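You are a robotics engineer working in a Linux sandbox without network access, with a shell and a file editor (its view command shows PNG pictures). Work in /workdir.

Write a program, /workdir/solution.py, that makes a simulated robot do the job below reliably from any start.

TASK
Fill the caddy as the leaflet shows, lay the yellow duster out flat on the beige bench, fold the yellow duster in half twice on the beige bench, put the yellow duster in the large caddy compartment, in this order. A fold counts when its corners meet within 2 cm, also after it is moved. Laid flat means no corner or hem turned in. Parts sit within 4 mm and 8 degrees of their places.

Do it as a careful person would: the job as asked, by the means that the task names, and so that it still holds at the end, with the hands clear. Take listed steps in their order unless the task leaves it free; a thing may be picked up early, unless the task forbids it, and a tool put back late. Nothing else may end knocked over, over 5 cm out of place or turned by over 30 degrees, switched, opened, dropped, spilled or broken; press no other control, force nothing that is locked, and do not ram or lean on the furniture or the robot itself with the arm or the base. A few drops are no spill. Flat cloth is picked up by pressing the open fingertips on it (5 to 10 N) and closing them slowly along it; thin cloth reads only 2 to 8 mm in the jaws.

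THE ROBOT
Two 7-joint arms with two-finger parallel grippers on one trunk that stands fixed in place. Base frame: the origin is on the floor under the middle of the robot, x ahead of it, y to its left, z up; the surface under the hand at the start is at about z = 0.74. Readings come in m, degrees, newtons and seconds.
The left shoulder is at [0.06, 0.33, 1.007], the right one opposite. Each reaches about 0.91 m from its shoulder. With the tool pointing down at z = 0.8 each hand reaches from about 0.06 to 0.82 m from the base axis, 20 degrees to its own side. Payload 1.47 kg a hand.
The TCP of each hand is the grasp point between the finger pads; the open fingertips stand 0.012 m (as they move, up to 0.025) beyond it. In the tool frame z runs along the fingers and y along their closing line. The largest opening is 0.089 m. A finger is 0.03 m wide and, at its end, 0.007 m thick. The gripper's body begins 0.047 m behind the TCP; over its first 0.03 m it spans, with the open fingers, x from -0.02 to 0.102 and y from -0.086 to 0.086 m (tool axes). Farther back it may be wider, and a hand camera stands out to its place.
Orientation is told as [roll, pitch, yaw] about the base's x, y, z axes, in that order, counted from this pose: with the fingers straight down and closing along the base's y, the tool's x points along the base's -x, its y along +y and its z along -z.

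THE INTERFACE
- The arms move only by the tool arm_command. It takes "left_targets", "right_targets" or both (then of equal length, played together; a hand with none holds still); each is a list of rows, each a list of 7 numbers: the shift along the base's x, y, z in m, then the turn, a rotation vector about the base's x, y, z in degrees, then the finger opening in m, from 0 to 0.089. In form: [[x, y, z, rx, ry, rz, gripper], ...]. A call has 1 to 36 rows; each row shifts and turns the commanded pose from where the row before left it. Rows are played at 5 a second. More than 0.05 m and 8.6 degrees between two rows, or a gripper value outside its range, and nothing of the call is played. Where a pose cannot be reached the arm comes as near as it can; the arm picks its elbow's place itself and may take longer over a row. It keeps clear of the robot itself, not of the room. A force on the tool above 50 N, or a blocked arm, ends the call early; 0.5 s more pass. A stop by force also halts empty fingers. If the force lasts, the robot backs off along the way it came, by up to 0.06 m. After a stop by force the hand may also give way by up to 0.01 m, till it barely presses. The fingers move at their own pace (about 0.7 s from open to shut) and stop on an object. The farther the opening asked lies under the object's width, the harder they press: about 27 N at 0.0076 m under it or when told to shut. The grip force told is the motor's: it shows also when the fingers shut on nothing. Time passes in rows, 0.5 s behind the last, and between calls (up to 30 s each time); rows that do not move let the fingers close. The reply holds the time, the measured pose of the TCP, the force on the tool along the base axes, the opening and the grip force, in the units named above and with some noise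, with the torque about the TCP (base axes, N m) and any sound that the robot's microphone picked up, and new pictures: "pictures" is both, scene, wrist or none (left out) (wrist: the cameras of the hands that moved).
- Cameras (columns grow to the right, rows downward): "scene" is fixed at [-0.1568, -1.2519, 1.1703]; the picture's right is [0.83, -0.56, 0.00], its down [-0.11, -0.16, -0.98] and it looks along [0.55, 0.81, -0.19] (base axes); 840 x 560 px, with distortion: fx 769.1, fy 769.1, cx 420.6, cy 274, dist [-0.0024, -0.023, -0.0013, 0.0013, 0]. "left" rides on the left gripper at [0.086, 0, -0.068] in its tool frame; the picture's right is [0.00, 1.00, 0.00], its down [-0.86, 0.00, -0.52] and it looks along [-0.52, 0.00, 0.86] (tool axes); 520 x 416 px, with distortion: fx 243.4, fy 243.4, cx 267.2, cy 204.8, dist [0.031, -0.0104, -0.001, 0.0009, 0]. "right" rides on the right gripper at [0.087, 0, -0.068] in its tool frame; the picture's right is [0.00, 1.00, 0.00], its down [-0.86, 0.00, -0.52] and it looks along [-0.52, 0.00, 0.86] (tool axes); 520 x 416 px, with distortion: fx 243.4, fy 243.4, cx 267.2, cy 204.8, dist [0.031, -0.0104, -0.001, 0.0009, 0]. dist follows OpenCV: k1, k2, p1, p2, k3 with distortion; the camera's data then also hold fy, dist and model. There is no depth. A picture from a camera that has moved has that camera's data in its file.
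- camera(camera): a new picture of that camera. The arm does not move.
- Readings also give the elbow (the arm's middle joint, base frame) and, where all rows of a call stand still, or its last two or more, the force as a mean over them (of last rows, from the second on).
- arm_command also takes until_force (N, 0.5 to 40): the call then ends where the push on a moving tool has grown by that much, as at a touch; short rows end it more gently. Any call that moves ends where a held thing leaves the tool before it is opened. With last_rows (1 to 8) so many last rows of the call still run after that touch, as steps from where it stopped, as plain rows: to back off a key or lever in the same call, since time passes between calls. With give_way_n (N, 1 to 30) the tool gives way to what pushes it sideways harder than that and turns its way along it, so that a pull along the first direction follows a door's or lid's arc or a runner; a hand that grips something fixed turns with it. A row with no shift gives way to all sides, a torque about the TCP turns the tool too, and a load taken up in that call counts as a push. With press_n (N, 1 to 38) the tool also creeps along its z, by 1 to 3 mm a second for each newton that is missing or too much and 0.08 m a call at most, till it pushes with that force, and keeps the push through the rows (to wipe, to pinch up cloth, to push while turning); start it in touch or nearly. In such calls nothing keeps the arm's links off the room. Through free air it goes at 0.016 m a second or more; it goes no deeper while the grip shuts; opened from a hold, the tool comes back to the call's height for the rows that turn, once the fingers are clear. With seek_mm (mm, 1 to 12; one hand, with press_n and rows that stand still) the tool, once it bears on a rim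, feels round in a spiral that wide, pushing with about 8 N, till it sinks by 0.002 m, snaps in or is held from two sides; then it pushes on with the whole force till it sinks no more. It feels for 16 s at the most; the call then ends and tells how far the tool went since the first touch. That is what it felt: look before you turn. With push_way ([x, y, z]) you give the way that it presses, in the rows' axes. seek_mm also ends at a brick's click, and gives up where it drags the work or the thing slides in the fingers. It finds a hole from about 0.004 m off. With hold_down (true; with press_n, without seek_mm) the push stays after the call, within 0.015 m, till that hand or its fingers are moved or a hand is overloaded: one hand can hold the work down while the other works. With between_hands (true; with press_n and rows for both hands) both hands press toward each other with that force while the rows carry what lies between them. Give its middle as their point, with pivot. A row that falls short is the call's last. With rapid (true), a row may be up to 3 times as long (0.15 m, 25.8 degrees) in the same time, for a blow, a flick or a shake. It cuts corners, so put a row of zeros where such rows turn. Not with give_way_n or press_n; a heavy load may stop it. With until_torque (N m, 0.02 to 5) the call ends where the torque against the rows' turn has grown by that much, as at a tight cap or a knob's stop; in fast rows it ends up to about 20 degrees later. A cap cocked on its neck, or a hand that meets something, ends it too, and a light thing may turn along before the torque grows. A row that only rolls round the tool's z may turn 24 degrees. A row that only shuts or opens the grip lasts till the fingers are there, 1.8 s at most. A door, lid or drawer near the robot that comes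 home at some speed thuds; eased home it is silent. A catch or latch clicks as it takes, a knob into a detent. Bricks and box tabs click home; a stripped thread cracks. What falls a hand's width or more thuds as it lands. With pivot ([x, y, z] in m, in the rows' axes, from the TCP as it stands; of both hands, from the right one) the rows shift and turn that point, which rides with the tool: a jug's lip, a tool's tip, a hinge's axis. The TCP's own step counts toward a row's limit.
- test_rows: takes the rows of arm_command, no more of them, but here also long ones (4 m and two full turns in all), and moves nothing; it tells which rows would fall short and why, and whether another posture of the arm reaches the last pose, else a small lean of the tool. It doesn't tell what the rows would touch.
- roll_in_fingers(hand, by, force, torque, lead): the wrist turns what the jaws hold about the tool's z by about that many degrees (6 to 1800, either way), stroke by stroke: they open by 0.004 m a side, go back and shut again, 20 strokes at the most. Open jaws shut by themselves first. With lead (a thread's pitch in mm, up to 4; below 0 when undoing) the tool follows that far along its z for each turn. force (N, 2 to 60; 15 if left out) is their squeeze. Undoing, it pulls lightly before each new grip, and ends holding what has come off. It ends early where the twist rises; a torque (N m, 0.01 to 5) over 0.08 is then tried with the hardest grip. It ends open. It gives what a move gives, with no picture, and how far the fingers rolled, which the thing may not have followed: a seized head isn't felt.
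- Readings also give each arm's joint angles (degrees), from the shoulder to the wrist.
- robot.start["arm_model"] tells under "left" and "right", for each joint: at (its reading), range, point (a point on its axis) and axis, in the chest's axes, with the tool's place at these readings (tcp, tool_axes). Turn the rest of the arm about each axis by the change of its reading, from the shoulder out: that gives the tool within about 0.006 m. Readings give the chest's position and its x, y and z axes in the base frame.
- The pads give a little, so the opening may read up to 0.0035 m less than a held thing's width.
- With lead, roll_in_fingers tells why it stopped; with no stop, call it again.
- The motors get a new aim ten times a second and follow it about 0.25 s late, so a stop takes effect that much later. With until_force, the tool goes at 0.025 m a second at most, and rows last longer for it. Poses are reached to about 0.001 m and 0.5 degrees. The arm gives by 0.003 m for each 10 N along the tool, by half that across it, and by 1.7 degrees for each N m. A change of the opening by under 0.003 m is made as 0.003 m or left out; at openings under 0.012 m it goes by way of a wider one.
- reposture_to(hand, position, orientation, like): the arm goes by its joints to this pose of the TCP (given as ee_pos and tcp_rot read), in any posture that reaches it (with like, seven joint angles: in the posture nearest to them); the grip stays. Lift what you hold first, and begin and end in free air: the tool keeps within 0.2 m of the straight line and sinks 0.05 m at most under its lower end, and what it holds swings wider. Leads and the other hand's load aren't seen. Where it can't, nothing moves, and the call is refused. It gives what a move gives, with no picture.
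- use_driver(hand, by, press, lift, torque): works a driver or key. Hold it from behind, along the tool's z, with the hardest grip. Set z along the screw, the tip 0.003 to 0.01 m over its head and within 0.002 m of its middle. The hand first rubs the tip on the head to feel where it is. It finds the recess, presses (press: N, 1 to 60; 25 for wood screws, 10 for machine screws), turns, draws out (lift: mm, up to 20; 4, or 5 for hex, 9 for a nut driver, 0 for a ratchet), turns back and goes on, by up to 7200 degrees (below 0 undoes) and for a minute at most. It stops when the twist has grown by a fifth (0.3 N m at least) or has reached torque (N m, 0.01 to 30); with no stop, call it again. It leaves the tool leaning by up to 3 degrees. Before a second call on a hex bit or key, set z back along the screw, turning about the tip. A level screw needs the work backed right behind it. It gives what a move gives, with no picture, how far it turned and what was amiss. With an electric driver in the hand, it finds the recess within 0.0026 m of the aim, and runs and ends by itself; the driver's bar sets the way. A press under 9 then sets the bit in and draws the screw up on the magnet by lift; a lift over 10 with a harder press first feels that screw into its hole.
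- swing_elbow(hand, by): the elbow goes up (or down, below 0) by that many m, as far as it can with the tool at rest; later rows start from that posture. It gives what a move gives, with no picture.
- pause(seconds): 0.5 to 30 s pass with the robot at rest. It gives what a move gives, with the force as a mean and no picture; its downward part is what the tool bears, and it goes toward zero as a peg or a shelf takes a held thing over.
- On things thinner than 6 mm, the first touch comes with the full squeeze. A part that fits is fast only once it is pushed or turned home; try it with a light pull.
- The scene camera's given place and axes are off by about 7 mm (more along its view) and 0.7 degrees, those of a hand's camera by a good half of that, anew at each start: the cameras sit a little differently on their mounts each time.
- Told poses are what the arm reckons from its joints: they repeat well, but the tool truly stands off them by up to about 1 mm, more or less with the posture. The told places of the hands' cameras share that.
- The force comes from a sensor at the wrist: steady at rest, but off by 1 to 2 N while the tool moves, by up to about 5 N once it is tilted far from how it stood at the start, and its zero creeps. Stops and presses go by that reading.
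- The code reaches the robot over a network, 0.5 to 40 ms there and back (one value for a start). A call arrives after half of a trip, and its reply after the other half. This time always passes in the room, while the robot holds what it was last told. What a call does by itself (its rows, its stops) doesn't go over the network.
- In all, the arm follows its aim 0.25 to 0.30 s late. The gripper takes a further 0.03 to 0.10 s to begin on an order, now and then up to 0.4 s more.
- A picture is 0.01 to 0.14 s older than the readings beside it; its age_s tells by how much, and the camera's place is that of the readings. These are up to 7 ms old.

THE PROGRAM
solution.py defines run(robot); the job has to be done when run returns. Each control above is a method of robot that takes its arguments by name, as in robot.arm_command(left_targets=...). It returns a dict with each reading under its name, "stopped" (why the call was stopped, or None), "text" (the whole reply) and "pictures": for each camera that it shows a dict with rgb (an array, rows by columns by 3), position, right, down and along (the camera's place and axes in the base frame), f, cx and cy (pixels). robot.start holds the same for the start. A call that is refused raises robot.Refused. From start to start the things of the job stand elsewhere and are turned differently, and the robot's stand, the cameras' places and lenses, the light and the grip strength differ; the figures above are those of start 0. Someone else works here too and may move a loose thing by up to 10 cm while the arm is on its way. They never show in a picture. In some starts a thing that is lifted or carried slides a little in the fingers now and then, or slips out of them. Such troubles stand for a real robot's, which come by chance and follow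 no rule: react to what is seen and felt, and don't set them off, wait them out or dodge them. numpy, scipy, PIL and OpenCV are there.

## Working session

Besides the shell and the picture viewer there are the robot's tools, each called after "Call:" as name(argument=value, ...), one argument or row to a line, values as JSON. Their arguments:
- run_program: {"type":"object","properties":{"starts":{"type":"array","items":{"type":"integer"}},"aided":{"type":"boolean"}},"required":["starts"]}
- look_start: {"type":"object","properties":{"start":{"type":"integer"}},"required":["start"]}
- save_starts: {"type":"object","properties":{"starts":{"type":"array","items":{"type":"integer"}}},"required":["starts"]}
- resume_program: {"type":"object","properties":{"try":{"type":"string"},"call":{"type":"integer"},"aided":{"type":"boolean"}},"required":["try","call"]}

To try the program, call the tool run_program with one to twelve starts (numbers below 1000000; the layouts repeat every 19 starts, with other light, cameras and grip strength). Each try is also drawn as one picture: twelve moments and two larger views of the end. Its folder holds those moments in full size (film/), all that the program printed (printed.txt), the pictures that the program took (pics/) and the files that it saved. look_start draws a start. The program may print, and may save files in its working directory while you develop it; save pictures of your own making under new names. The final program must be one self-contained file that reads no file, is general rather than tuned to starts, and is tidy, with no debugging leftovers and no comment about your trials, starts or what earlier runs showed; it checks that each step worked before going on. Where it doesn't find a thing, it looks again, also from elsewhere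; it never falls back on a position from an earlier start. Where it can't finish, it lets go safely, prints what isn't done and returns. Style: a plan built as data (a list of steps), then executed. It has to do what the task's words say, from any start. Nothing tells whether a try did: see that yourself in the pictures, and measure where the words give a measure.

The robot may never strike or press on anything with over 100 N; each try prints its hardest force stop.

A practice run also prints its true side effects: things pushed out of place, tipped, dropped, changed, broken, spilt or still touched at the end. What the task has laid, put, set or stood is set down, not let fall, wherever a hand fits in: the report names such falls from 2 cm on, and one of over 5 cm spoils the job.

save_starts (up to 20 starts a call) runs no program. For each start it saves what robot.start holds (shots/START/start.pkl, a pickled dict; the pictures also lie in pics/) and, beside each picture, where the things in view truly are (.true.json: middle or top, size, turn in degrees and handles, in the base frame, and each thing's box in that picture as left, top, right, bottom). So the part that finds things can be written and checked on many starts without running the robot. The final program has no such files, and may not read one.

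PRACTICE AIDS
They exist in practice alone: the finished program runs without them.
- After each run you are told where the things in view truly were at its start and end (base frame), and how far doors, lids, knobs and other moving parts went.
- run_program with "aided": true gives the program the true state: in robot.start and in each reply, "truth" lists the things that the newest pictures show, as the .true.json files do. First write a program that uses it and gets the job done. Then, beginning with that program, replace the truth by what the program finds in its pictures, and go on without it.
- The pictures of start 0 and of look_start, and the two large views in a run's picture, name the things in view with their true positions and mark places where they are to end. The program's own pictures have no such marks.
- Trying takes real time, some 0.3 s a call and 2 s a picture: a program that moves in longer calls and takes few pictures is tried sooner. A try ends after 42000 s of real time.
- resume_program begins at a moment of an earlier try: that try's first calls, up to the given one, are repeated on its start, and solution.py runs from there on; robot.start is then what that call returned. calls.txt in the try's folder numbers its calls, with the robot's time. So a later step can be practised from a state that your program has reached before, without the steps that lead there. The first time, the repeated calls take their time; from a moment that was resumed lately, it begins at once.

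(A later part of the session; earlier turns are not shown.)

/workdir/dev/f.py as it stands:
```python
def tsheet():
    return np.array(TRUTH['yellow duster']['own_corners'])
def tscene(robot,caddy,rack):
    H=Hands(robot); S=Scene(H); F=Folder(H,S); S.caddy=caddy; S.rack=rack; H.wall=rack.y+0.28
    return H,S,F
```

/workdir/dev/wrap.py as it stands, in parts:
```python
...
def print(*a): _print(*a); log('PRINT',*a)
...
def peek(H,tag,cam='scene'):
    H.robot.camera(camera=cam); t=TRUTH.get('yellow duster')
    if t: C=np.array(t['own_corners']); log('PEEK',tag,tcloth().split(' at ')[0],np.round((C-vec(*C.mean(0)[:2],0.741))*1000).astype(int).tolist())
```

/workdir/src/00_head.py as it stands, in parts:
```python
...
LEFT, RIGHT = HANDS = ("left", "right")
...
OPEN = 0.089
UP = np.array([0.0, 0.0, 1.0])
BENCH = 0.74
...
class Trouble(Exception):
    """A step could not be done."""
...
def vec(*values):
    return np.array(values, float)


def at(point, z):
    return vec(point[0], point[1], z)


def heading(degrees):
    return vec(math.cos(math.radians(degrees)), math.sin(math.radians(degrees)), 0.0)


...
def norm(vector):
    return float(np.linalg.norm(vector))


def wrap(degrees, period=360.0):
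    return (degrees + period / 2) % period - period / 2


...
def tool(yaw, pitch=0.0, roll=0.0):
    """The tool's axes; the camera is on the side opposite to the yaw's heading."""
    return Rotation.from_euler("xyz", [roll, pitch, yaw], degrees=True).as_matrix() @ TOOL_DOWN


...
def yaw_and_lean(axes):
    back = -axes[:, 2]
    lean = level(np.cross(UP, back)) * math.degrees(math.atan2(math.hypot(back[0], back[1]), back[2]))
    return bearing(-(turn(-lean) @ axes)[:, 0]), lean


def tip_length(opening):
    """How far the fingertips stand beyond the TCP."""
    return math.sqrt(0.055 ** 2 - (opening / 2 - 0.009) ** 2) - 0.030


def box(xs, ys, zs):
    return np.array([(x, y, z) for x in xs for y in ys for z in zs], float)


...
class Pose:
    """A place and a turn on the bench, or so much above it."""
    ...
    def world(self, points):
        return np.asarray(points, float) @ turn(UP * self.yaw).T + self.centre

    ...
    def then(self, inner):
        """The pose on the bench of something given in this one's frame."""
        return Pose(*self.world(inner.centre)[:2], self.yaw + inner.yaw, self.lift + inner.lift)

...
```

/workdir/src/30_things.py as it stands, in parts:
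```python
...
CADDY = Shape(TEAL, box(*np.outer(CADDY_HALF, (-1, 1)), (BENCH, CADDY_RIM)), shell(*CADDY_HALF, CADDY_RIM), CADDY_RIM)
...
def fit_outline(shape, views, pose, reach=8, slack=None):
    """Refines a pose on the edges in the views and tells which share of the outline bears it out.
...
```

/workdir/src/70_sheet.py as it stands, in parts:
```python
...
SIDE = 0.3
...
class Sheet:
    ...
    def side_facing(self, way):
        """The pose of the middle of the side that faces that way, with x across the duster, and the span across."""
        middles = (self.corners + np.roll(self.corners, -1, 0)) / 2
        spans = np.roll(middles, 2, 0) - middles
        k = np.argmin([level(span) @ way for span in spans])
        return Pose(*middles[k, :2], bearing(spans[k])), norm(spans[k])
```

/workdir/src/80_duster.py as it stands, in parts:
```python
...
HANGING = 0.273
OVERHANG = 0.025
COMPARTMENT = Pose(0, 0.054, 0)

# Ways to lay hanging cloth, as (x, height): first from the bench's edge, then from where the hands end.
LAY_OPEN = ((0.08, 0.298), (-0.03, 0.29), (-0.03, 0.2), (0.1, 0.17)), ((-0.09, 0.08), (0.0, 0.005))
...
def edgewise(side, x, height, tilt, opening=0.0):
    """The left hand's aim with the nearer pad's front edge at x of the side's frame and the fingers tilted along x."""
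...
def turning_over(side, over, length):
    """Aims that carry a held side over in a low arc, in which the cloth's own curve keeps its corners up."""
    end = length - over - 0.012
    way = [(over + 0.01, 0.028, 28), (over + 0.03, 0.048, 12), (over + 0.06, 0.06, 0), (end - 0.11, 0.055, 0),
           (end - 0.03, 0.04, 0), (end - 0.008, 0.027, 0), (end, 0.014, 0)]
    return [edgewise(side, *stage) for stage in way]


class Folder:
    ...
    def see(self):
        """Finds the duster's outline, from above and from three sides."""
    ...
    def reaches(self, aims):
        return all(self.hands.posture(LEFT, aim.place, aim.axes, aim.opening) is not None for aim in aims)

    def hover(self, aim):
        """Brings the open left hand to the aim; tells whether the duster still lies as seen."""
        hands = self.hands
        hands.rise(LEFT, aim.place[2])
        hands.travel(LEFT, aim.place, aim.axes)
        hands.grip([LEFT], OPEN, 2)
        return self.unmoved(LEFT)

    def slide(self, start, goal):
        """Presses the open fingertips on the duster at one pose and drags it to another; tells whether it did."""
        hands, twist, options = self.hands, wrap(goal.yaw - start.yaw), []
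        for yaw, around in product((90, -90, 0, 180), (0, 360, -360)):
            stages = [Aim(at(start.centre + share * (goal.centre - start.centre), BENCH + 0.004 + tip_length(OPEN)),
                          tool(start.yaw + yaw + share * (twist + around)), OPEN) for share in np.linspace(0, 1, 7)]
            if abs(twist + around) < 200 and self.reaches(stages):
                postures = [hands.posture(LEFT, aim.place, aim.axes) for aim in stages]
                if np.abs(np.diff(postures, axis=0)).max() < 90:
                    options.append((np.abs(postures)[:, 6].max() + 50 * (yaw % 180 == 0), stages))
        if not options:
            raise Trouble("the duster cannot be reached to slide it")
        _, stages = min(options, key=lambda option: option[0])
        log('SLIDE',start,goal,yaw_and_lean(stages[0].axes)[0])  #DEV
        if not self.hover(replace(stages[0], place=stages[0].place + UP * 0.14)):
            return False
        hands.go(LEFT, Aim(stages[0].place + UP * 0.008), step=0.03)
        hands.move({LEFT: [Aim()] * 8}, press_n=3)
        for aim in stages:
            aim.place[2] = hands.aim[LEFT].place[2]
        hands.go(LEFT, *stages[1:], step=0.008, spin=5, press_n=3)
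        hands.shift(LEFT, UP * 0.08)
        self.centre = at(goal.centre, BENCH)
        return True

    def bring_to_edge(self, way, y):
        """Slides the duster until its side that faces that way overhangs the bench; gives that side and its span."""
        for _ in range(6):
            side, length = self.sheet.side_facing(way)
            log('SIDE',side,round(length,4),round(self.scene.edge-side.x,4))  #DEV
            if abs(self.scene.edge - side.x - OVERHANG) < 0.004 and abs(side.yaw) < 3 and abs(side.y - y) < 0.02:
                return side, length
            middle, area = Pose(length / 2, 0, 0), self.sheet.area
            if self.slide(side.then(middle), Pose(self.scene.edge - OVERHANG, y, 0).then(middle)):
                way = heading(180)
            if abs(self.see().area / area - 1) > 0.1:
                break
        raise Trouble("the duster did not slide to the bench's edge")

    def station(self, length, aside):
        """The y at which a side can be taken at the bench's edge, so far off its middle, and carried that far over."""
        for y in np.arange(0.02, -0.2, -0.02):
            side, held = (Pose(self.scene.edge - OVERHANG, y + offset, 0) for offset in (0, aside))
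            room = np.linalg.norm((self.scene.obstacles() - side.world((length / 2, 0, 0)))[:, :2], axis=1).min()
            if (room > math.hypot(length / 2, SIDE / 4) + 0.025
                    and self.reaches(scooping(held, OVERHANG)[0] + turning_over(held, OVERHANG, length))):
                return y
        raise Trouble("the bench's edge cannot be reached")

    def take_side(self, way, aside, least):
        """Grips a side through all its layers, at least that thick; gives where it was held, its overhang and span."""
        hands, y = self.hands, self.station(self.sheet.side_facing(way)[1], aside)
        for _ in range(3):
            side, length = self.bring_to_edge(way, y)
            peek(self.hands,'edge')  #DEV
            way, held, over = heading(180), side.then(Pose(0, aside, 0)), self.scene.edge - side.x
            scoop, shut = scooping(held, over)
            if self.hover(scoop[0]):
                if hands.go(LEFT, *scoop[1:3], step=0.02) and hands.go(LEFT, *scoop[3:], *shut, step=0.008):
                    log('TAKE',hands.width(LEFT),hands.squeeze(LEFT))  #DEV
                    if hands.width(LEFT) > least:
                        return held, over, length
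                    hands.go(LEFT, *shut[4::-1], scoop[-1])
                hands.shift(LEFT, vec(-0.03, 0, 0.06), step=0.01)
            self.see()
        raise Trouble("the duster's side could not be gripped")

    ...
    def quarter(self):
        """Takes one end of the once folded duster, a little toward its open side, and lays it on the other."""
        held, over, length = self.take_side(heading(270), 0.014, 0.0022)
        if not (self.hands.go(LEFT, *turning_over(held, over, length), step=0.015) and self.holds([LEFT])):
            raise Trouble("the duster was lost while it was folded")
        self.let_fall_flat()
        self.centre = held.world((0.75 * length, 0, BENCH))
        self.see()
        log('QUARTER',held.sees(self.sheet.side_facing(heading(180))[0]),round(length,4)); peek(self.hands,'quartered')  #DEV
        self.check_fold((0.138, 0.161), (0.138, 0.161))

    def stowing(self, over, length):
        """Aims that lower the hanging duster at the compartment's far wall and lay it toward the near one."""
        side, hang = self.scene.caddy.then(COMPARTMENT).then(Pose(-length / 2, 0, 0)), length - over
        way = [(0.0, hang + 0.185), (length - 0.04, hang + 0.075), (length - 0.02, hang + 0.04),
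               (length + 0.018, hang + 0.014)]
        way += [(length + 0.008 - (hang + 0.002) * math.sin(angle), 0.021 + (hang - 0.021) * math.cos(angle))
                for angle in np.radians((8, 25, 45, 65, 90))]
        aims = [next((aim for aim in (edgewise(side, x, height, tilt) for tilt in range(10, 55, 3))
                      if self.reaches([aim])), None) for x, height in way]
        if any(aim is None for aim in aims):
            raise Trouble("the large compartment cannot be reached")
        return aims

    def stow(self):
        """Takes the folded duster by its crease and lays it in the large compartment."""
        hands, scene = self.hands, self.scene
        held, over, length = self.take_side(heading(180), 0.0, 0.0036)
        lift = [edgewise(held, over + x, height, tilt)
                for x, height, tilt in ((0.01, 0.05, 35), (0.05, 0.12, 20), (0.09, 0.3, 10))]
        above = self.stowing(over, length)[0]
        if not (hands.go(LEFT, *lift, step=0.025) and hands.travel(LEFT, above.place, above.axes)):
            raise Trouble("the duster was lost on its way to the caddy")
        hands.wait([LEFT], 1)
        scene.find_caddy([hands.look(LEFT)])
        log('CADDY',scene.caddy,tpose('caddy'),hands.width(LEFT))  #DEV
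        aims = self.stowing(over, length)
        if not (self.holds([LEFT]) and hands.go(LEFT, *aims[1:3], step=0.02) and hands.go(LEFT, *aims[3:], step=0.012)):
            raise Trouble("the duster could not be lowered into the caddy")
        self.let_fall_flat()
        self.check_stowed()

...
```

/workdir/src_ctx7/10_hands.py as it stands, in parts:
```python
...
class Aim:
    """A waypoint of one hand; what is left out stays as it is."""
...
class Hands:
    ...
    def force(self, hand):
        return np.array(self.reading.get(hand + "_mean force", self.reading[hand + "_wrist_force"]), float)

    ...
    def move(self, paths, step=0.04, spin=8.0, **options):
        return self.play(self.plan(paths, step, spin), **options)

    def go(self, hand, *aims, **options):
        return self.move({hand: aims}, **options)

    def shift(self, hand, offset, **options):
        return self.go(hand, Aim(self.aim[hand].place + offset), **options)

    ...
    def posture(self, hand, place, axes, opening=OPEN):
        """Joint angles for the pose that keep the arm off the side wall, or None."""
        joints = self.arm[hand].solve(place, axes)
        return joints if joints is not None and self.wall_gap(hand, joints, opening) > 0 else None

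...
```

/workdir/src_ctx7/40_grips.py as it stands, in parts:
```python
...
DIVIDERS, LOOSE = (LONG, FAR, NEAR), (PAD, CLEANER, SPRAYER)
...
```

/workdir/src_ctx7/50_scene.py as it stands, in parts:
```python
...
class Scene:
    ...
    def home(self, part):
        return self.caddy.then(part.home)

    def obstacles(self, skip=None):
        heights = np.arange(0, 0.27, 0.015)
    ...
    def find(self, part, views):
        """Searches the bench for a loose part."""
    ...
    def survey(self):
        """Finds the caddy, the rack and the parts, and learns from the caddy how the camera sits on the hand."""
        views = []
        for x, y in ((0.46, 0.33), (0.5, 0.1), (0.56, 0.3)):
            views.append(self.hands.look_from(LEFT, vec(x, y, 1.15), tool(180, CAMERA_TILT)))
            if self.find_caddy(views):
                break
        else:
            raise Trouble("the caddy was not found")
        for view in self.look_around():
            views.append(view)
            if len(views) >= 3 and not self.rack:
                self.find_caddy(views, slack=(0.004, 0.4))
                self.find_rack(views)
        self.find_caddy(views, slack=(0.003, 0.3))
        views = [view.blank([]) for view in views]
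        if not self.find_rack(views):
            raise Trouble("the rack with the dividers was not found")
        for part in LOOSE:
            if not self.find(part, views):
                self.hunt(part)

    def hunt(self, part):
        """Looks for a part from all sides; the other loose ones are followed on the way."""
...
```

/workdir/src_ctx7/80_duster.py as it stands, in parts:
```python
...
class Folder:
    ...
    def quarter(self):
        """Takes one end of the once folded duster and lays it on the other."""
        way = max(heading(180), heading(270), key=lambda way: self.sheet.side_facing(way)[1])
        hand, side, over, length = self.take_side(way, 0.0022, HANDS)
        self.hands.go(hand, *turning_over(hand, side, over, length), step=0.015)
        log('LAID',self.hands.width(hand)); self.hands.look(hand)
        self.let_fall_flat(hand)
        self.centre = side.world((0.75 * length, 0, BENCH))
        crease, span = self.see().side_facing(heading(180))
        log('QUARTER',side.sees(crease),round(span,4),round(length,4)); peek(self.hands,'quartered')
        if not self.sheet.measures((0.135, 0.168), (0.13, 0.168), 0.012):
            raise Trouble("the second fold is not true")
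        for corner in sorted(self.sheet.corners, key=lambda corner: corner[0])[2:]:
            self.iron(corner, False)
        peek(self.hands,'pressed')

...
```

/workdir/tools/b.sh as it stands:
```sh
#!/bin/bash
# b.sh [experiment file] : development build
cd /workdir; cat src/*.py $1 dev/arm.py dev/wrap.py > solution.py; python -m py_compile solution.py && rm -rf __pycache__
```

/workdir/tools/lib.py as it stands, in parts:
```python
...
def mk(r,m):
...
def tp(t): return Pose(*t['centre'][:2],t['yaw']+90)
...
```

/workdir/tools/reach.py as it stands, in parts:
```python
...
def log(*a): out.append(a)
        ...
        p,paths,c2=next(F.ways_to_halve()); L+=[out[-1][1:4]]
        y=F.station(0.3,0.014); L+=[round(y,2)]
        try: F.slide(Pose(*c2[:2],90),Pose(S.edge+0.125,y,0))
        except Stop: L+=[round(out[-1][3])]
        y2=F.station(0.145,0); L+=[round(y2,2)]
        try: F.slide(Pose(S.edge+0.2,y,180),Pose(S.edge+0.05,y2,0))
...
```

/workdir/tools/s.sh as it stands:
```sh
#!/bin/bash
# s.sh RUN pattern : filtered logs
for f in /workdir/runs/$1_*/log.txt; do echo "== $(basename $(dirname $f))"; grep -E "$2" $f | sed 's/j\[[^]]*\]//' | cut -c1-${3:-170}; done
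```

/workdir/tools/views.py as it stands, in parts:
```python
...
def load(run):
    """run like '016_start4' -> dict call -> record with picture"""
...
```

```bash
cd /workdir && grep -nE 'PEEK|SEE' runs/058_start17/log.txt | head -6 | cut -c1-200; grep -E '#(2[5-9][0-9]|30[0-9]) camera' runs/058_start17/log.txt | head -30
```

```text
265:SEE 0.386 0.0282 [197. 115. 233. 219.] curl 896 blunt 34.3 ruf 7104 open 0.41 top 0.791 gaps [84, 215, 156, 160, 186, 237] at [ 0.42  -0.012] z [0, 7, 0, 0]
296:SEE 0.886 0.012 [307. 309. 307. 216.] curl 0 blunt 15.2 ruf 3381 open 0.87 top 0.761 gaps [210, 302, 301, 306, 403, 387] at [ 0.519 -0.182] z [0, 1, 0, 3]
327:SEE 1.037 0.0039 [305. 304. 306. 304.] curl 0 blunt 4.7 ruf 0 open 1.0 top 0.747 gaps [303, 307, 302, 306, 432, 429] at [ 0.509 -0.16 ] z [0, 1, 0, 0]
355:SEE 0.523 0.0037 [152. 309. 154. 302.] curl 0 blunt 4.2 ruf 0 open 0.52 top 0.749 gaps [302, 2, 298, 5, 303, 297] at [ 0.337 -0.16 ] z [0, 0, 2, 1]
357:PEEK halved open 0.52 top 0.749 gaps [302, 2, 298, 5, 303, 297] [[2, 152, 0], [-1, -150, 0], [-2, -150, 2], [0, 148, 1]]
382:SEE 0.477 0.0112 [307. 153. 253. 161.] curl 471 blunt 13.3 ruf 0 open 0.51 top 0.747 gaps [282, 5, 281, 5, 285, 277] at [0.326 0.073] z [0, -45, -42, 1]
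  #263 camera left look_from<see<spread
  #266 camera left look_from<see<spread
  #269 camera left look_from<see<spread
  #272 camera left look_from<see<spread
  #275 camera left unmoved<pinch<halve
  #276 camera right unmoved<pinch<halve
  #287 camera left look_from<see<halve
  #290 camera left look_from<see<halve
  #293 camera left look_from<see<halve
  #296 camera left look_from<see<halve
  #297 camera scene peek<halve<execute
  #300 camera left unmoved<hover<slide
  #309 camera left look_from<see<bring_to_edge
```

```bash
cd /workdir && python tools/views.py 4 0.75 058_start17:296,297,300,309,312,315,318,321
```

```text
(no output)
```

View /workdir/viz/m.png

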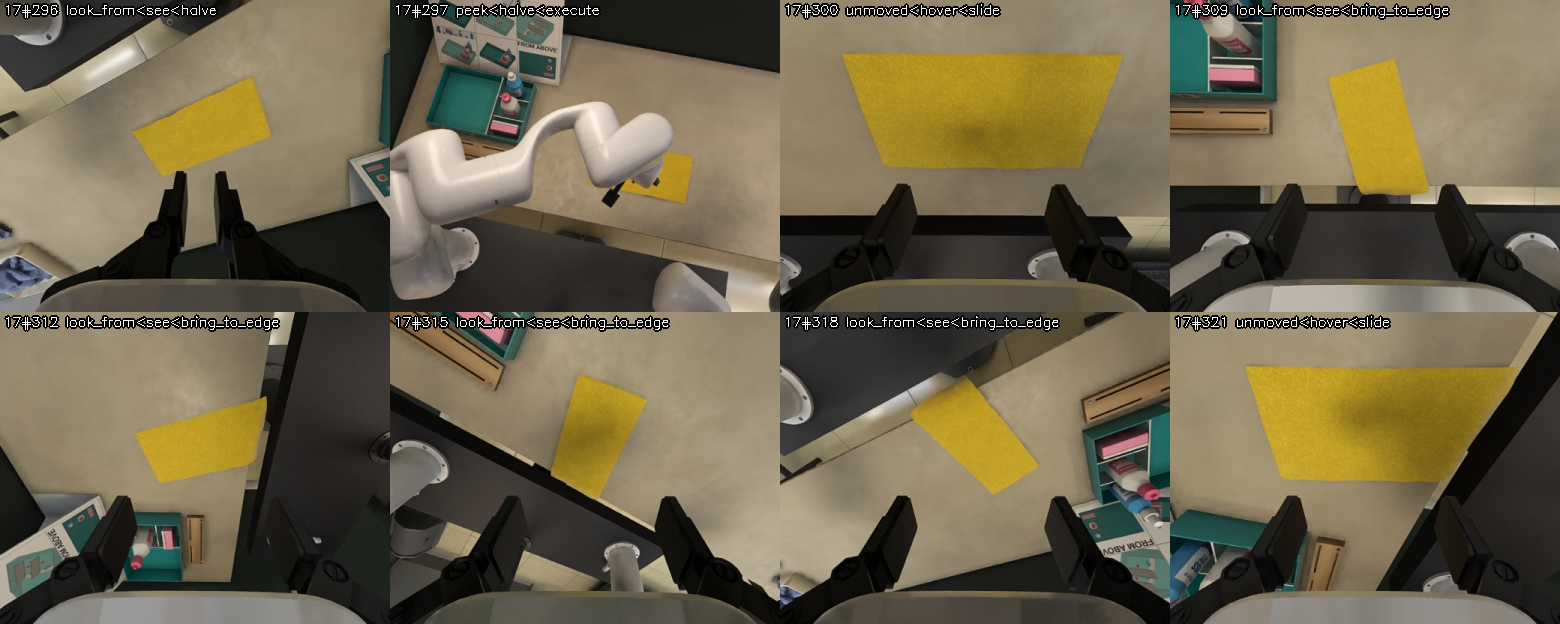

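```bash
cd /workdir && python - <<'EOF'
p='/workdir/src/80_duster.py'; s=open(p).read()
a=s.index('    def slide(self'); b=s.index('    def station(self')
s=s[:a]+'''    def slide(self, start, goal):
        """Presses the open fingertips on the duster at one pose and drags it to another; tells whether it did."""
        hands, twist, options = self.hands, wrap(goal.yaw - start.yaw), []
        turned = goal.centre + vec(TURNING_ROOM * abs(twist) / 90, 0, 0)
        way = [(start.centre + share * (turned - start.centre), share) for share in np.linspace(0, 1, 7)]
        for yaw in (90, -90, 0, 180):
            stages = [Aim(at(place, BENCH + 0.004 + tip_length(OPEN)), tool(start.yaw + yaw + share * twist), OPEN)
                      for place, share in way + [(goal.centre, 1.0)]]
            if self.reaches(stages):
                postures = [hands.posture(LEFT, aim.place, aim.axes) for aim in stages]
                if np.abs(np.diff(postures, axis=0)).max() < 90:
                    options.append((np.abs(postures)[:, 6].max() + 50 * (yaw % 180 == 0), stages))
        if not options:
            raise Trouble("the duster cannot be reached to slide it")
        _, stages = min(options, key=lambda option: option[0])
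        log('SLIDE',start,goal,yaw_and_lean(stages[0].axes)[0])  #DEV
        if not self.hover(replace(stages[0], place=stages[0].place + UP * 0.14)):
            return False
        hands.go(LEFT, Aim(stages[0].place + UP * 0.005), step=0.03)
        for _ in range(4):
            hands.move({LEFT: [Aim()] * 8}, press_n=3)
            if hands.force(LEFT)[2] > 2:
                break
        for aim in stages:
            aim.place[2] = hands.aim[LEFT].place[2]
        hands.go(LEFT, *stages[1:], step=0.008, spin=5, press_n=3)
        hands.shift(LEFT, UP * 0.08)
        self.centre = at(goal.centre, BENCH)
        return True

    def bring_to_edge(self, way, y, length):
        """Slides the duster, that long, until its side that faces that way overhangs the bench; gives that side."""
        for _ in range(6):
            side, span = self.sheet.side_facing(way)
            log('SIDE',side,round(span,4),round(self.scene.edge-side.x,4))  #DEV
            if span < length - 0.008:
                side = side.then(Pose(span - length, 0, 0))
            elif abs(self.scene.edge - side.x - OVERHANG) < 0.004 and abs(side.yaw) < 3 and abs(side.y - y) < 0.02:
                return side
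            middle, area = Pose(length / 2, 0, 0), self.sheet.area
            if self.slide(side.then(middle), Pose(self.scene.edge - OVERHANG, y, 0).then(middle)):
                way = heading(180)
            if abs(self.see().area / area - 1) > 0.15:
                break
        raise Trouble("the duster did not slide to the bench's edge")

'''+s[b:]
s=s.replace('''            room = np.linalg.norm((self.scene.obstacles() - side.world((length / 2, 0, 0)))[:, :2], axis=1).min()
            if (room > math.hypot(length / 2, SIDE / 4) + 0.025
''','''            middles = side.world(box((length / 2, length / 2 + TURNING_ROOM), [0], [0]))
            if (cKDTree(self.scene.obstacles()[:, :2]).query(middles[:, :2])[0].min() > math.hypot(length, SIDE / 2) / 2 + 0.02
''')
s=s.replace('''        hands, y = self.hands, self.station(self.sheet.side_facing(way)[1], aside)
        for _ in range(3):
            side, length = self.bring_to_edge(way, y)
''','''        hands, (_, length) = self.hands, self.sheet.side_facing(way)
        y = self.station(length, aside)
        for _ in range(3):
            side = self.bring_to_edge(way, y, length)
''')
s=s.replace("OVERHANG = 0.025\n","OVERHANG, TURNING_ROOM = 0.025, 0.04\n")
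s=s.replace("self.take_side(heading(180), 0.0, 0.0036)","self.take_side(heading(180), STOW_ASIDE, 0.0036)")
s=s.replace("COMPARTMENT = Pose(0, 0.054, 0)\n","COMPARTMENT = Pose(0, 0.054, 0)\nSTOW_ASIDE = 0.0\n")
s=s.replace("self.scene.caddy.then(COMPARTMENT).then(Pose(-length / 2, 0, 0)), length - over","self.scene.caddy.then(COMPARTMENT).then(Pose(-length / 2, STOW_ASIDE, 0)), length - over")
open(p,'w').write(s)
EOF
python tools/reach.py | cut -c1-75; grep -E 'MOUNT|SIDE|TAKE|CADDY|PEEK edge|unmoved<hover<take|SITS' runs/058_start25/log.txt | cut -c1-150 | tail -12; grep -B3 'PEEK edge' runs/058_start25/log.txt | cut -c1-100 | tail -4
```

```text
0 0.38 [0.66 0.26 0.  ] [ 0.57 -0.16] (0, 0, (0, 0)) -0.1 180 -0.02 -90 [10
1 0.23 [0.52 0.41 0.  ] [ 0.5 -0.1] (16, 0, (0, 0)) 0.02 180 0.02 -90 [10, 
2 0.38 [0.67 0.46 0.  ] [ 0.57 -0.  ] (0, 0, (0, 0)) -0.02 180 -0.02 -90 [1
3 0.28 [0.56 0.49 1.  ] [ 0.5 -0. ] (0, 0, (0, 0)) 0.02 180 0.02 -90 [10, 1
4 0.33 [0.62 0.35 1.  ] [ 0.52 -0.06] (0, 0, (0, 0)) 0.0 180 0.0 -90 [10, 1
5 0.43 [0.71 0.44 1.  ] [ 0.62 -0.02] (0, 0, (0, 0)) -0.04 180 -0.02 -90 [1
6 0.23 [ 0.52  0.28 -1.  ] [ 0.5  -0.22] (24, 0, (0, 0)) -0.08 180 0.02 -90
7 0.38 [0.65 0.41 1.  ] [ 0.57 -0.06] (0, 0, (0, 0)) -0.02 180 -0.02 -90 [1
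8 0.43 [0.72 0.41 0.  ] [ 0.62 -0.02] (0, 0, (0, 0)) -0.04 180 -0.02 -90 [1
9 0.28 [0.56 0.35 1.  ] [ 0.5  -0.08] (8, 0, (0, 0)) 0.0 180 0.02 -90 [10, 
10 0.43 [ 0.71  0.43 -2.  ] [ 0.62 -0.02] (0, 0, (0, 0)) -0.04 180 -0.02 -9
11 0.33 [0.62 0.41 0.  ] [ 0.52 -0.02] (0, 0, (0, 0)) 0.0 180 0.0 -90 [10, 
12 0.38 [0.67 0.36 0.  ] [ 0.57 -0.06] (0, 0, (0, 0)) -0.02 180 -0.02 -90 [
13 0.28 [0.57 0.46 0.  ] [ 0.5 -0. ] (0, 0, (0, 0)) 0.02 180 0.02 -90 [10, 
14 0.23 [0.52 0.46 0.  ] [ 0.5  -0.06] (8, 0, (0, 0)) 0.02 180 0.02 -90 [10
15 0.33 [0.62 0.41 0.  ] [ 0.52 -0.02] (0, 0, (0, 0)) 0.0 180 0.0 -90 [10, 
16 0.23 [0.52 0.51 0.  ] [ 0.5 -0. ] (0, 0, (0, 0)) 0.02 180 0.02 -90 [10, 
17 0.23 [ 0.51  0.38 -1.  ] [ 0.5  -0.16] (24, 0, (0, 0)) 0.02 180 0.02 -90
18 0.38 [0.66 0.4  2.  ] [ 0.57 -0.06] (0, 0, (0, 0)) -0.02 180 -0.02 -90 [
SITS glass spray True True (1.1,1.8,-1.29) true (0.9,1.5,-3.00)
SIDE (408.5,-373.7,90.05) 0.3072 -0.179
SIDE (204.6,-83.5,0.98) 0.3069 0.0249
PEEK edge open 0.53 top 0.746 gaps [9, 301, 6, 303, 308, 296] [[-155, -2, -3], [-148, -4, 3], [153, 4, 2], [148, 2, 0]]
  #334 camera left unmoved<hover<take_side
TAKE 0.0028 27.5
SIDE (361.7,-80.6,0.91) 0.1517 -0.1322
SIDE (203.3,19.8,0.08) 0.1528 0.0262
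PEEK edge open 0.26 top 0.756 gaps [4, 4, 5, 6, 4, 5] [[0, 1, 5], [0, -2, 3], [2, 1, 2], [-3, 0, 0]]
  #379 camera left unmoved<hover<take_side
TAKE 0.0076 4.4
CADDY (515.2,275.2,-0.65) (516.0,276.0,-1.00) 0.0071
SEE 0.265 0.0031 [152. 154. 154. 155.] curl 274 blunt 3.4 ruf 0 open 0.26 top 0.756 gaps [4, 4, 5, 6
SIDE (203.3,19.8,0.08) 0.1528 0.0262
  #376 camera scene peek<take_side<stow
PEEK edge open 0.26 top 0.756 gaps [4, 4, 5, 6, 4, 5] [[0, 1, 5], [0, -2, 3], [2, 1, 2], [-3, 0, 0]]
```

```bash
cd /workdir && M=$(grep -m1 -o 'MOUNT.*' runs/058_start25/log.txt); echo "[$M]"; cat > /tmp/mt.py <<'EOF'
exec(open('/workdir/tools/lib.py').read())
def log(*a): pass
def mount_of(run):
    d=load(run); m=np.zeros(6)
    rs=[r for r in d.values() if 'survey' in r['tag']][:7]
    views=[mk(r,m) for r in rs]; t=[t for t in rs[0]['truth'] if t['name']=='caddy'][0]; p=tp(t)
    p,_=fit_outline(CADDY,views,p,14,(0.004,0.4)); p,s=fit_outline(CADDY,views,p,14,(0.003,0.3))
    return m,p,s
m,p,s=mount_of(sys.argv[1]); print(m.round(5).tolist(),p,s)
EOF
python /tmp/mt.py 058_start25
python - <<'EOF'
p='/workdir/src/50_scene.py'; s=open(p).read()
s=s.replace('''        for part in LOOSE:
            if not self.find(part, views):
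                self.hunt(part)
''','''        log('MOUNT',self.hands.mount[LEFT].tolist(),self.caddy,self.rack)  #DEV
        for part in LOOSE:
            if not self.find(part, views):
                self.hunt(part)
''')
open(p,'w').write(s)
EOF
```

```text
[]
[0.00363, 0.00201, -0.0073, -0.26799, 0.12584, 0.42358] Pose(x=np.float64(0.51502319169566), y=np.float64(0.2760132034562942), yaw=np.float64(-0.7106099074804445), lift=0.0) 0.9194187582562747
```

```bash
cd /workdir && cat > dev/r.py <<'EOF'
STOW_ASIDE=0.03
def run(robot):
    H,S,F=tscene(robot,Pose(0.516,0.276,-1),Pose(0.3615,0.31,0)); F.unmoved=lambda h:True
    H.mount[LEFT]=np.array([0.00363, 0.00201, -0.0073, -0.26799, 0.12584, 0.42358])
    for q in LOOSE: S.where[q]=S.home(q)
    F.rounds=1; F.centre=vec(0.28,0.02,BENCH); F.see()
    go=H.go
    def stepwise(hand,*aims,**k):
        if k.get('step')!=0.012: return go(hand,*aims,**k)
        peek(H,'before')
        for a in aims: go(hand,a,**k); peek(H,'lay')
        return True
    H.go=stepwise
    F.stow()
EOF
tools/b.sh "dev/f.py dev/r.py"
```

```text
(no output)
```

Call:
resume_program(
  try="058_start25",
  call=376,
  aided=true,
)

```text
start 25: the program ran to its end; ended at 684 s after 49 calls; force stops 0; side effects: none; picture: runs/059_start25/film.png
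truly, at the start (base frame, m): caddy middle [0.516, 0.277, 0.765], turned -91.0 degrees; long divider middle [0.344, 0.31, 0.765], turned -90.0 degrees; short divider middle [0.379, 0.376, 0.765], turned -90.0 degrees; short divider middle [0.379, 0.244, 0.765], turned -90.0 degrees; glass spray bottle middle [0.266, 0.065, 0.816], turned 151.0 degrees; cream cleaner bottle middle [0.266, 0.286, 0.811], turned 172.0 degrees; pink sponge middle [0.302, 0.515, 0.77], turned 37.0 degrees; yellow duster middle [0.484, -0.109, 0.755], its own corners [[0.541, -0.049, 0.743], [0.599, -0.139, 0.741], [0.389, -0.112, 0.741], [0.429, 0.029, 0.741]], 41% lying open; beige bench top [0.53, -0.38, 0.74], turned -90.0 degrees; large caddy compartment top [0.516, 0.331, 0.743], turned -91.0 degrees; leaflet middle [0.734, 0.31, 0.873], turned -90.0 degrees
truly, at the end (base frame, m): caddy middle [0.516, 0.276, 0.765], turned -91.0 degrees; long divider middle [0.515, 0.231, 0.766], turned 179.0 degrees; short divider middle [0.481, 0.175, 0.766], turned 89.0 degrees; short divider middle [0.549, 0.175, 0.766], turned -90.0 degrees; glass spray bottle middle [0.583, 0.176, 0.82], turned -94.0 degrees; cream cleaner bottle middle [0.517, 0.176, 0.815], turned -92.0 degrees; pink sponge middle [0.447, 0.176, 0.774], turned -91.0 degrees; yellow duster middle [0.515, 0.337, 0.749], its own corners [[0.585, 0.413, 0.749], [0.588, 0.407, 0.748], [0.588, 0.41, 0.746], [0.577, 0.404, 0.745]], 26% lying open; beige bench top [0.53, -0.38, 0.74], turned -90.0 degrees; large caddy compartment top [0.516, 0.33, 0.743], turned -91.0 degrees; leaflet middle [0.734, 0.31, 0.873], turned -90.0 degrees
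```

```bash
cd /workdir && tools/s.sh 059 'PEEK|TAKE|STOWED|Error' 200 | sed 's/open [0-9.]* top [0-9.]* //'; python tools/peeks.py 4 059_start25:1,2,3,4,5,6,7,8
```

```text
== 059_start25
PEEK edge gaps [4, 4, 5, 6, 4, 5] [[0, 1, 5], [0, -2, 3], [2, 1, 2], [-3, 0, 0]]
TAKE 0.0076 5.2
PEEK before gaps [17, 7, 18, 37, 23, 22] [[15, 9, 51], [4, 0, 42], [-2, 1, 38], [-16, -10, 43]]
PEEK lay gaps [12, 5, 14, 21, 14, 15] [[7, 6, 24], [4, -2, 15], [1, 1, 12], [-10, -5, 18]]
PEEK lay gaps [16, 5, 29, 44, 17, 29] [[14, 11, 13], [4, -1, 6], [2, 4, 4], [-22, -13, 4]]
PEEK lay gaps [10, 4, 15, 14, 8, 16] [[-1, 5, 8], [6, -2, 5], [4, 1, 4], [-10, -5, 4]]
PEEK lay gaps [11, 4, 14, 15, 8, 13] [[-2, 7, 6], [5, -2, 5], [4, 2, 4], [-7, -7, 4]]
PEEK lay gaps [10, 4, 14, 14, 8, 12] [[-2, 6, 8], [4, -2, 7], [4, 2, 5], [-7, -6, 4]]
PEEK lay gaps [7, 4, 13, 13, 5, 13] [[1, 5, 8], [4, -2, 7], [3, 2, 5], [-8, -4, 4]]
PEEK stowed gaps [7, 4, 13, 13, 5, 12] [[0, 5, 8], [3, -2, 7], [3, 2, 5], [-8, -4, 4]]
STOWED 0.266 0.0031 [154. 153. 157. 151.] ruf 0 [[-76.0, -77.0], [78.0, -70.0], [71.0, 82.0], [-86.0, 74.0]] gaps [7, 4, 13, 13, 5, 12] at [0.584 0.408] z [8, 7, 5, 4]
```

```bash
cd /workdir && cat > dev/r.py <<'EOF'
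STOW_ASIDE=0.018
def run(robot):
    H,S,F=tscene(robot,Pose(0.516,0.276,-1),Pose(0.3615,0.31,0)); F.unmoved=lambda h:True
    H.mount[LEFT]=np.array([0.00363, 0.00201, -0.0073, -0.26799, 0.12584, 0.42358])
    for q in LOOSE: S.where[q]=S.home(q)
    F.rounds=1; F.centre=vec(0.28,0.02,BENCH); F.see()
    F.stow()
EOF
tools/b.sh "dev/f.py dev/r.py"
```

```text
(no output)
```

Call:
resume_program(
  try="058_start25",
  call=376,
  aided=true,
)

```text
start 25: the program ran to its end; ended at 681 s after 37 calls; force stops 0; side effects: none; picture: runs/060_start25/film.png
truly, at the start (base frame, m): caddy middle [0.516, 0.277, 0.765], turned -91.0 degrees; long divider middle [0.344, 0.31, 0.765], turned -90.0 degrees; short divider middle [0.379, 0.376, 0.765], turned -90.0 degrees; short divider middle [0.379, 0.244, 0.765], turned -90.0 degrees; glass spray bottle middle [0.266, 0.065, 0.816], turned 151.0 degrees; cream cleaner bottle middle [0.266, 0.286, 0.811], turned 172.0 degrees; pink sponge middle [0.302, 0.515, 0.77], turned 37.0 degrees; yellow duster middle [0.484, -0.109, 0.755], its own corners [[0.541, -0.049, 0.743], [0.599, -0.139, 0.741], [0.389, -0.112, 0.741], [0.429, 0.029, 0.741]], 41% lying open; beige bench top [0.53, -0.38, 0.74], turned -90.0 degrees; large caddy compartment top [0.516, 0.331, 0.743], turned -91.0 degrees; leaflet middle [0.734, 0.31, 0.873], turned -90.0 degrees
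truly, at the end (base frame, m): caddy middle [0.516, 0.276, 0.765], turned -91.0 degrees; long divider middle [0.515, 0.231, 0.766], turned 179.0 degrees; short divider middle [0.481, 0.175, 0.766], turned 89.0 degrees; short divider middle [0.549, 0.175, 0.766], turned -90.0 degrees; glass spray bottle middle [0.583, 0.176, 0.82], turned -94.0 degrees; cream cleaner bottle middle [0.517, 0.176, 0.815], turned -92.0 degrees; pink sponge middle [0.447, 0.176, 0.774], turned -91.0 degrees; yellow duster middle [0.512, 0.334, 0.748], its own corners [[0.583, 0.408, 0.748], [0.586, 0.403, 0.747], [0.585, 0.406, 0.746], [0.575, 0.402, 0.745]], 27% lying open; beige bench top [0.53, -0.38, 0.74], turned -90.0 degrees; large caddy compartment top [0.516, 0.33, 0.743], turned -91.0 degrees; leaflet middle [0.734, 0.31, 0.873], turned -90.0 degrees
```

```bash
cd /workdir && cat >> dev/r.py <<'EOF'
def scooping(side, over):
    way = [(-0.012, 0.09, 30), (-0.008, 0.003, 30), (0.012, -0.031, 30), (over - 0.006, -0.012, 33),
           (over - 0.004, 0.004, 30), (over + 0.004, 0.009, 22)]
    return ([edgewise(side, *stage, OPEN) for stage in way],
            [edgewise(side, over + 0.006, 0.011, 15, opening)
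             for opening in (0.07, 0.055, 0.04, 0.028, 0.016, 0.006, 0, 0, 0)])
EOF
tools/b.sh "dev/f.py dev/r.py"
```

```text
(no output)
```

Call:
resume_program(
  try="058_start25",
  call=376,
  aided=true,
)

```text
start 25: the program ran to its end; ended at 681 s after 37 calls; force stops 0; side effects: none; picture: runs/061_start25/film.png
truly, at the start (base frame, m): caddy middle [0.516, 0.277, 0.765], turned -91.0 degrees; long divider middle [0.344, 0.31, 0.765], turned -90.0 degrees; short divider middle [0.379, 0.376, 0.765], turned -90.0 degrees; short divider middle [0.379, 0.244, 0.765], turned -90.0 degrees; glass spray bottle middle [0.266, 0.065, 0.816], turned 151.0 degrees; cream cleaner bottle middle [0.266, 0.286, 0.811], turned 172.0 degrees; pink sponge middle [0.302, 0.515, 0.77], turned 37.0 degrees; yellow duster middle [0.484, -0.109, 0.755], its own corners [[0.541, -0.049, 0.743], [0.599, -0.139, 0.741], [0.389, -0.112, 0.741], [0.429, 0.029, 0.741]], 41% lying open; beige bench top [0.53, -0.38, 0.74], turned -90.0 degrees; large caddy compartment top [0.516, 0.331, 0.743], turned -91.0 degrees; leaflet middle [0.734, 0.31, 0.873], turned -90.0 degrees
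truly, at the end (base frame, m): caddy middle [0.516, 0.276, 0.765], turned -91.0 degrees; long divider middle [0.515, 0.231, 0.766], turned 179.0 degrees; short divider middle [0.481, 0.175, 0.766], turned 89.0 degrees; short divider middle [0.549, 0.175, 0.766], turned -90.0 degrees; glass spray bottle middle [0.583, 0.176, 0.82], turned -94.0 degrees; cream cleaner bottle middle [0.517, 0.176, 0.815], turned -92.0 degrees; pink sponge middle [0.447, 0.176, 0.774], turned -91.0 degrees; yellow duster middle [0.511, 0.333, 0.748], its own corners [[0.583, 0.407, 0.748], [0.585, 0.404, 0.747], [0.583, 0.406, 0.746], [0.571, 0.4, 0.745]], 27% lying open; beige bench top [0.53, -0.38, 0.74], turned -90.0 degrees; large caddy compartment top [0.517, 0.33, 0.743], turned -91.0 degrees; leaflet middle [0.734, 0.31, 0.873], turned -90.0 degrees
```

```bash
cd /workdir && for r in 060 061; do tools/s.sh $r 'PEEK|TAKE|STOWED|Error' 200 | sed 's/open [0-9.]* top [0-9.]* //'; done
```

```text
== 060_start25
PEEK edge gaps [4, 4, 5, 6, 4, 5] [[0, 1, 5], [0, -2, 3], [2, 1, 2], [-3, 0, 0]]
TAKE 0.0076 4.8
PEEK stowed gaps [6, 3, 11, 10, 3, 11] [[1, 3, 7], [4, -2, 6], [3, 1, 5], [-7, -3, 4]]
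STOWED 0.262 0.0035 [151. 150. 158. 151.] ruf 0 [[-82.0, -76.0], [69.0, -74.0], [70.0, 77.0], [-88.0, 75.0]] gaps [6, 3, 11, 10, 3, 11] at [0.582 0.405] z [7, 6, 5, 4]
== 061_start25
PEEK edge gaps [4, 4, 5, 6, 4, 5] [[0, 1, 5], [0, -2, 3], [2, 1, 2], [-3, 0, 0]]
TAKE 0.008 3.1
PEEK stowed gaps [4, 3, 13, 14, 2, 15] [[2, 3, 7], [4, 0, 6], [2, 2, 5], [-10, -4, 4]]
STOWED 0.261 0.0043 [152. 149. 156. 152.] ruf 0 [[-81.0, -79.0], [71.0, -73.0], [68.0, 76.0], [-89.0, 74.0]] gaps [4, 3, 13, 14, 2, 15] at [0.58  0.404] z [7, 6, 5, 4]
```

```bash
cd /workdir && python - <<'EOF'
p='/workdir/src/80_duster.py'; s=open(p).read()
s=s.replace("STOW_ASIDE = 0.0\n","")
s=s.replace("OVERHANG, TURNING_ROOM = 0.025, 0.04\n","OVERHANG, TURNING_ROOM = 0.025, 0.04\nOFF_MIDDLE = Pose(0, 0.016, 0)\n")
s=s.replace("self.scene.caddy.then(COMPARTMENT).then(Pose(-length / 2, STOW_ASIDE, 0)), length - over","self.scene.caddy.then(COMPARTMENT).then(Pose(-length / 2, OFF_MIDDLE.y, 0)), length - over")
s=s.replace("self.take_side(heading(180), STOW_ASIDE, 0.0036)","self.take_side(heading(180), 0.0036)")
s=s.replace("self.take_side(heading(270), 0.014, 0.0022)","self.take_side(heading(270), 0.0022)")
s=s.replace('''"""Takes one end of the once folded duster, a little toward its open side, and lays it on the other."""''','''"""Takes one end of the once folded duster and lays it on the other."""''')
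a=s.index('    def station(self'); b=s.index('        for _ in range(3):\n            side = self.bring_to_edge')
s=s[:a]+'''    def station(self, length):
        """The y at which the duster, that long, can be turned, taken at the bench's edge and carried over."""
        obstacles = cKDTree(self.scene.obstacles()[:, :2])
        for y in np.arange(0.02, -0.2, -0.02):
            side = Pose(self.scene.edge - OVERHANG, y, 0)
            held, middles = side.then(OFF_MIDDLE), side.world(box(length / 2 + vec(0, TURNING_ROOM), [0], [0]))
            if (obstacles.query(middles[:, :2])[0].min() > math.hypot(length, SIDE / 2) / 2 + 0.02
                    and self.reaches(scooping(held, OVERHANG)[0] + turning_over(held, OVERHANG, length))):
                return y
        raise Trouble("the bench's edge cannot be reached")

    def take_side(self, way, least):
        """Grips a side through all its layers, at least that thick, a little toward the loose hems on its left.

        Gives the pose of the place held, its overhang and the duster's length from there."""
        hands, (_, length) = self.hands, self.sheet.side_facing(way)
        y = self.station(length)
'''+s[b:]
s=s.replace("side.then(Pose(0, aside, 0))","side.then(OFF_MIDDLE)")
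open(p,'w').write(s)
EOF
sed -i 's/F.station(0.3,0.014)/F.station(0.3)/; s/F.station(0.145,0)/F.station(0.145)/' tools/reach.py; tools/s.sh 058 'SITS|HOVER|LOST' 150
```

```text
== 058_start17
HOVER long divider True (0.4,0.4,0.04) TRUE (0.5,0.0,-0.20) dz0 tilt0
SITS long divider True True (0.0,-0.3,-179.89) true (0.0,-0.8,-180.00)
HOVER far short divider True (-0.2,0.2,-0.04) TRUE (0.5,-0.4,-0.30) dz0 tilt0
SITS far short divider True True (-0.0,0.7,0.10) true (0.8,0.6,0.00)
HOVER near short divider True (-0.3,0.3,0.02) TRUE (-0.6,0.8,-0.10) dz1 tilt0
SITS near short divider True True (0.2,0.3,179.85) true (0.8,-0.6,-180.00)
HOVER sponge True (-0.9,0.4,-0.01) TRUE (0.7,-0.4,-0.35) dz-1 tilt0
SITS sponge True True (-0.2,-0.1,0.05) true (0.5,0.1,0.00)
HOVER cream cleaner True (0.5,0.8,-0.10) TRUE (1.6,-1.6,1.80) dz1 tilt0
SITS cream cleaner True True (1.9,-0.9,4.84) true (1.8,-0.7,2.00)
HOVER glass spray True (-0.8,-0.4,0.09) TRUE (0.2,-1.3,0.10) dz1 tilt0
SITS glass spray True True (1.2,-1.8,0.87) true (1.0,-0.5,1.00)
== 058_start21
HOVER long divider True (-0.0,0.2,0.01) TRUE (-0.0,1.1,-0.10) dz0 tilt0
SITS long divider True True (1.4,-0.0,179.87) true (-0.0,-0.0,-180.00)
HOVER far short divider True (0.5,0.6,-0.09) TRUE (0.1,0.6,0.40) dz1 tilt0
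SITS far short divider True True (-1.4,0.0,0.15) true (1.0,0.0,0.00)
HOVER near short divider True (-0.1,-0.9,-0.00) TRUE (0.6,1.2,-0.40) dz0 tilt0
SITS near short divider True True (-1.4,0.6,-0.38) true (0.0,0.0,0.00)
HOVER sponge True (-1.8,0.9,0.02) TRUE (-0.2,-1.4,-0.10) dz-1 tilt0
SITS sponge True True (0.7,-1.0,0.64) true (0.8,-1.7,1.00)
HOVER cream cleaner True (0.4,0.7,-0.01) TRUE (1.6,0.9,1.80) dz-1 tilt0
SITS cream cleaner True True (1.7,2.5,2.80) true (1.0,2.3,1.00)
HOVER glass spray True (-4.7,-0.3,0.15) TRUE (2.2,1.3,2.77) dz-0 tilt0
SITS glass spray True True (-1.2,0.7,4.74) true (-1.8,-0.7,4.00)
== 058_start23
HOVER long divider True (-0.3,0.2,-0.02) TRUE (0.1,0.2,-0.10) dz-1 tilt0
SITS long divider True True (0.3,-1.0,-0.23) true (-0.0,-0.2,0.00)
HOVER far short divider True (0.2,-0.1,-0.01) TRUE (-0.4,-0.2,0.00) dz1 tilt0
SITS far short divider True True (0.3,0.1,-0.01) true (0.2,-0.6,0.00)
HOVER near short divider True (-0.1,-0.3,-0.08) TRUE (0.4,-0.6,-0.10) dz-0 tilt0
SITS near short divider True True (-0.9,0.7,179.91) true (0.2,0.6,-180.00)
HOVER sponge True (0.0,-0.3,0.08) TRUE (-0.9,-1.3,0.00) dz-2 tilt0
SITS sponge True True (0.7,-2.1,0.41) true (1.0,-0.6,0.00)
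HOVER cream cleaner True (0.7,-0.8,0.30) TRUE (0.6,-0.4,2.00) dz1 tilt0
SITS cream cleaner True True (2.5,-1.7,4.91) true (3.2,-1.8,2.00)
HOVER glass spray True (-5.0,0.9,-0.03) TRUE (2.0,-2.8,0.80) dz-1 tilt0
SITS glass spray True True (-0.4,-1.2,2.88) true (-0.6,-1.9,1.00)
== 058_start25
HOVER long divider True (0.0,0.0,-0.03) TRUE (-0.0,0.8,-0.30) dz-0 tilt0
SITS long divider True True (0.5,0.4,179.78) true (1.0,0.2,-180.00)
HOVER far short divider True (0.3,0.3,-0.05) TRUE (0.0,0.3,0.40) dz1 tilt0
SITS far short divider True True (0.0,-0.0,0.12) true (0.8,0.6,1.00)
HOVER near short divider True (0.1,0.2,-0.03) TRUE (-0.8,0.6,-0.40) dz0 tilt0
SITS near short divider True True (0.3,-0.1,-179.98) true (0.8,-0.6,-180.00)
HOVER sponge True (-0.2,-0.2,-0.02) TRUE (0.7,-0.4,-0.40) dz-0 tilt0
SITS sponge True True (-0.7,-1.1,0.15) true (0.6,-0.9,0.00)
HOVER cream cleaner True (-0.1,-0.2,-0.04) TRUE (1.8,0.2,-1.42) dz1 tilt0
SITS cream cleaner True True (1.6,0.0,1.55) true (2.7,0.3,-1.00)
HOVER glass spray True (-0.1,0.3,-0.21) TRUE (1.3,0.8,-3.40) dz-1 tilt0
SITS glass spray True True (1.1,1.8,-1.29) true (0.9,1.5,-3.00)
== 058_start29
HOVER long divider True (0.2,-0.1,-0.03) TRUE (-0.6,0.3,0.20) dz1 tilt0
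SITS long divider True True (0.1,-0.1,-179.85) true (-0.0,-0.6,-180.00)
HOVER far short divider True (-0.2,0.4,0.03) TRUE (0.5,-0.1,0.30) dz1 tilt0
SITS far short divider True True (-0.1,-0.3,-0.06) true (-1.4,-0.9,0.00)
HOVER near short divider True (-0.0,0.3,-0.04) TRUE (-0.0,0.3,0.30) dz-2 tilt0
SITS near short divider True True (0.2,0.3,0.08) true (-0.5,-0.3,0.00)
HOVER sponge True (-0.0,0.5,0.03) TRUE (-0.1,-0.3,0.10) dz1 tilt0
SITS sponge True True (0.2,-0.6,0.15) true (-0.7,-0.2,0.00)
LOST cream cleaner [0.5227 0.607  1.027 ] 0.0 22.7
== 058_start9
HOVER long divider True (-0.1,-0.1,0.03) TRUE (-0.2,0.0,0.10) dz0 tilt0
SITS long divider True True (0.1,0.3,-179.86) true (-0.0,-0.2,-180.00)
HOVER far short divider True (0.2,-0.2,0.01) TRUE (-0.1,0.0,-0.30) dz-1 tilt0
SITS far short divider True True (0.1,0.9,0.18) true (0.3,1.4,0.00)
HOVER near short divider True (0.2,0.0,0.04) TRUE (0.1,-0.3,-0.20) dz-0 tilt0
SITS near short divider True True (0.0,0.7,-179.82) true (0.2,0.6,-180.00)
HOVER sponge True (0.3,0.1,-0.06) TRUE (0.0,0.2,0.30) dz1 tilt0
SITS sponge True True (-0.1,-0.6,-0.01) true (0.0,0.5,0.00)
HOVER cream cleaner True (-1.1,0.1,-0.03) TRUE (-0.2,2.3,-0.60) dz1 tilt0
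SITS cream cleaner True True (8.2,3.3,0.50) true (8.3,5.1,-1.00)
HOVER glass spray True (-0.0,-0.2,-0.06) TRUE (1.2,-0.2,11.60) dz0 tilt0
SITS glass spray True True (2.3,1.2,12.47) true (1.5,1.1,12.00)
```

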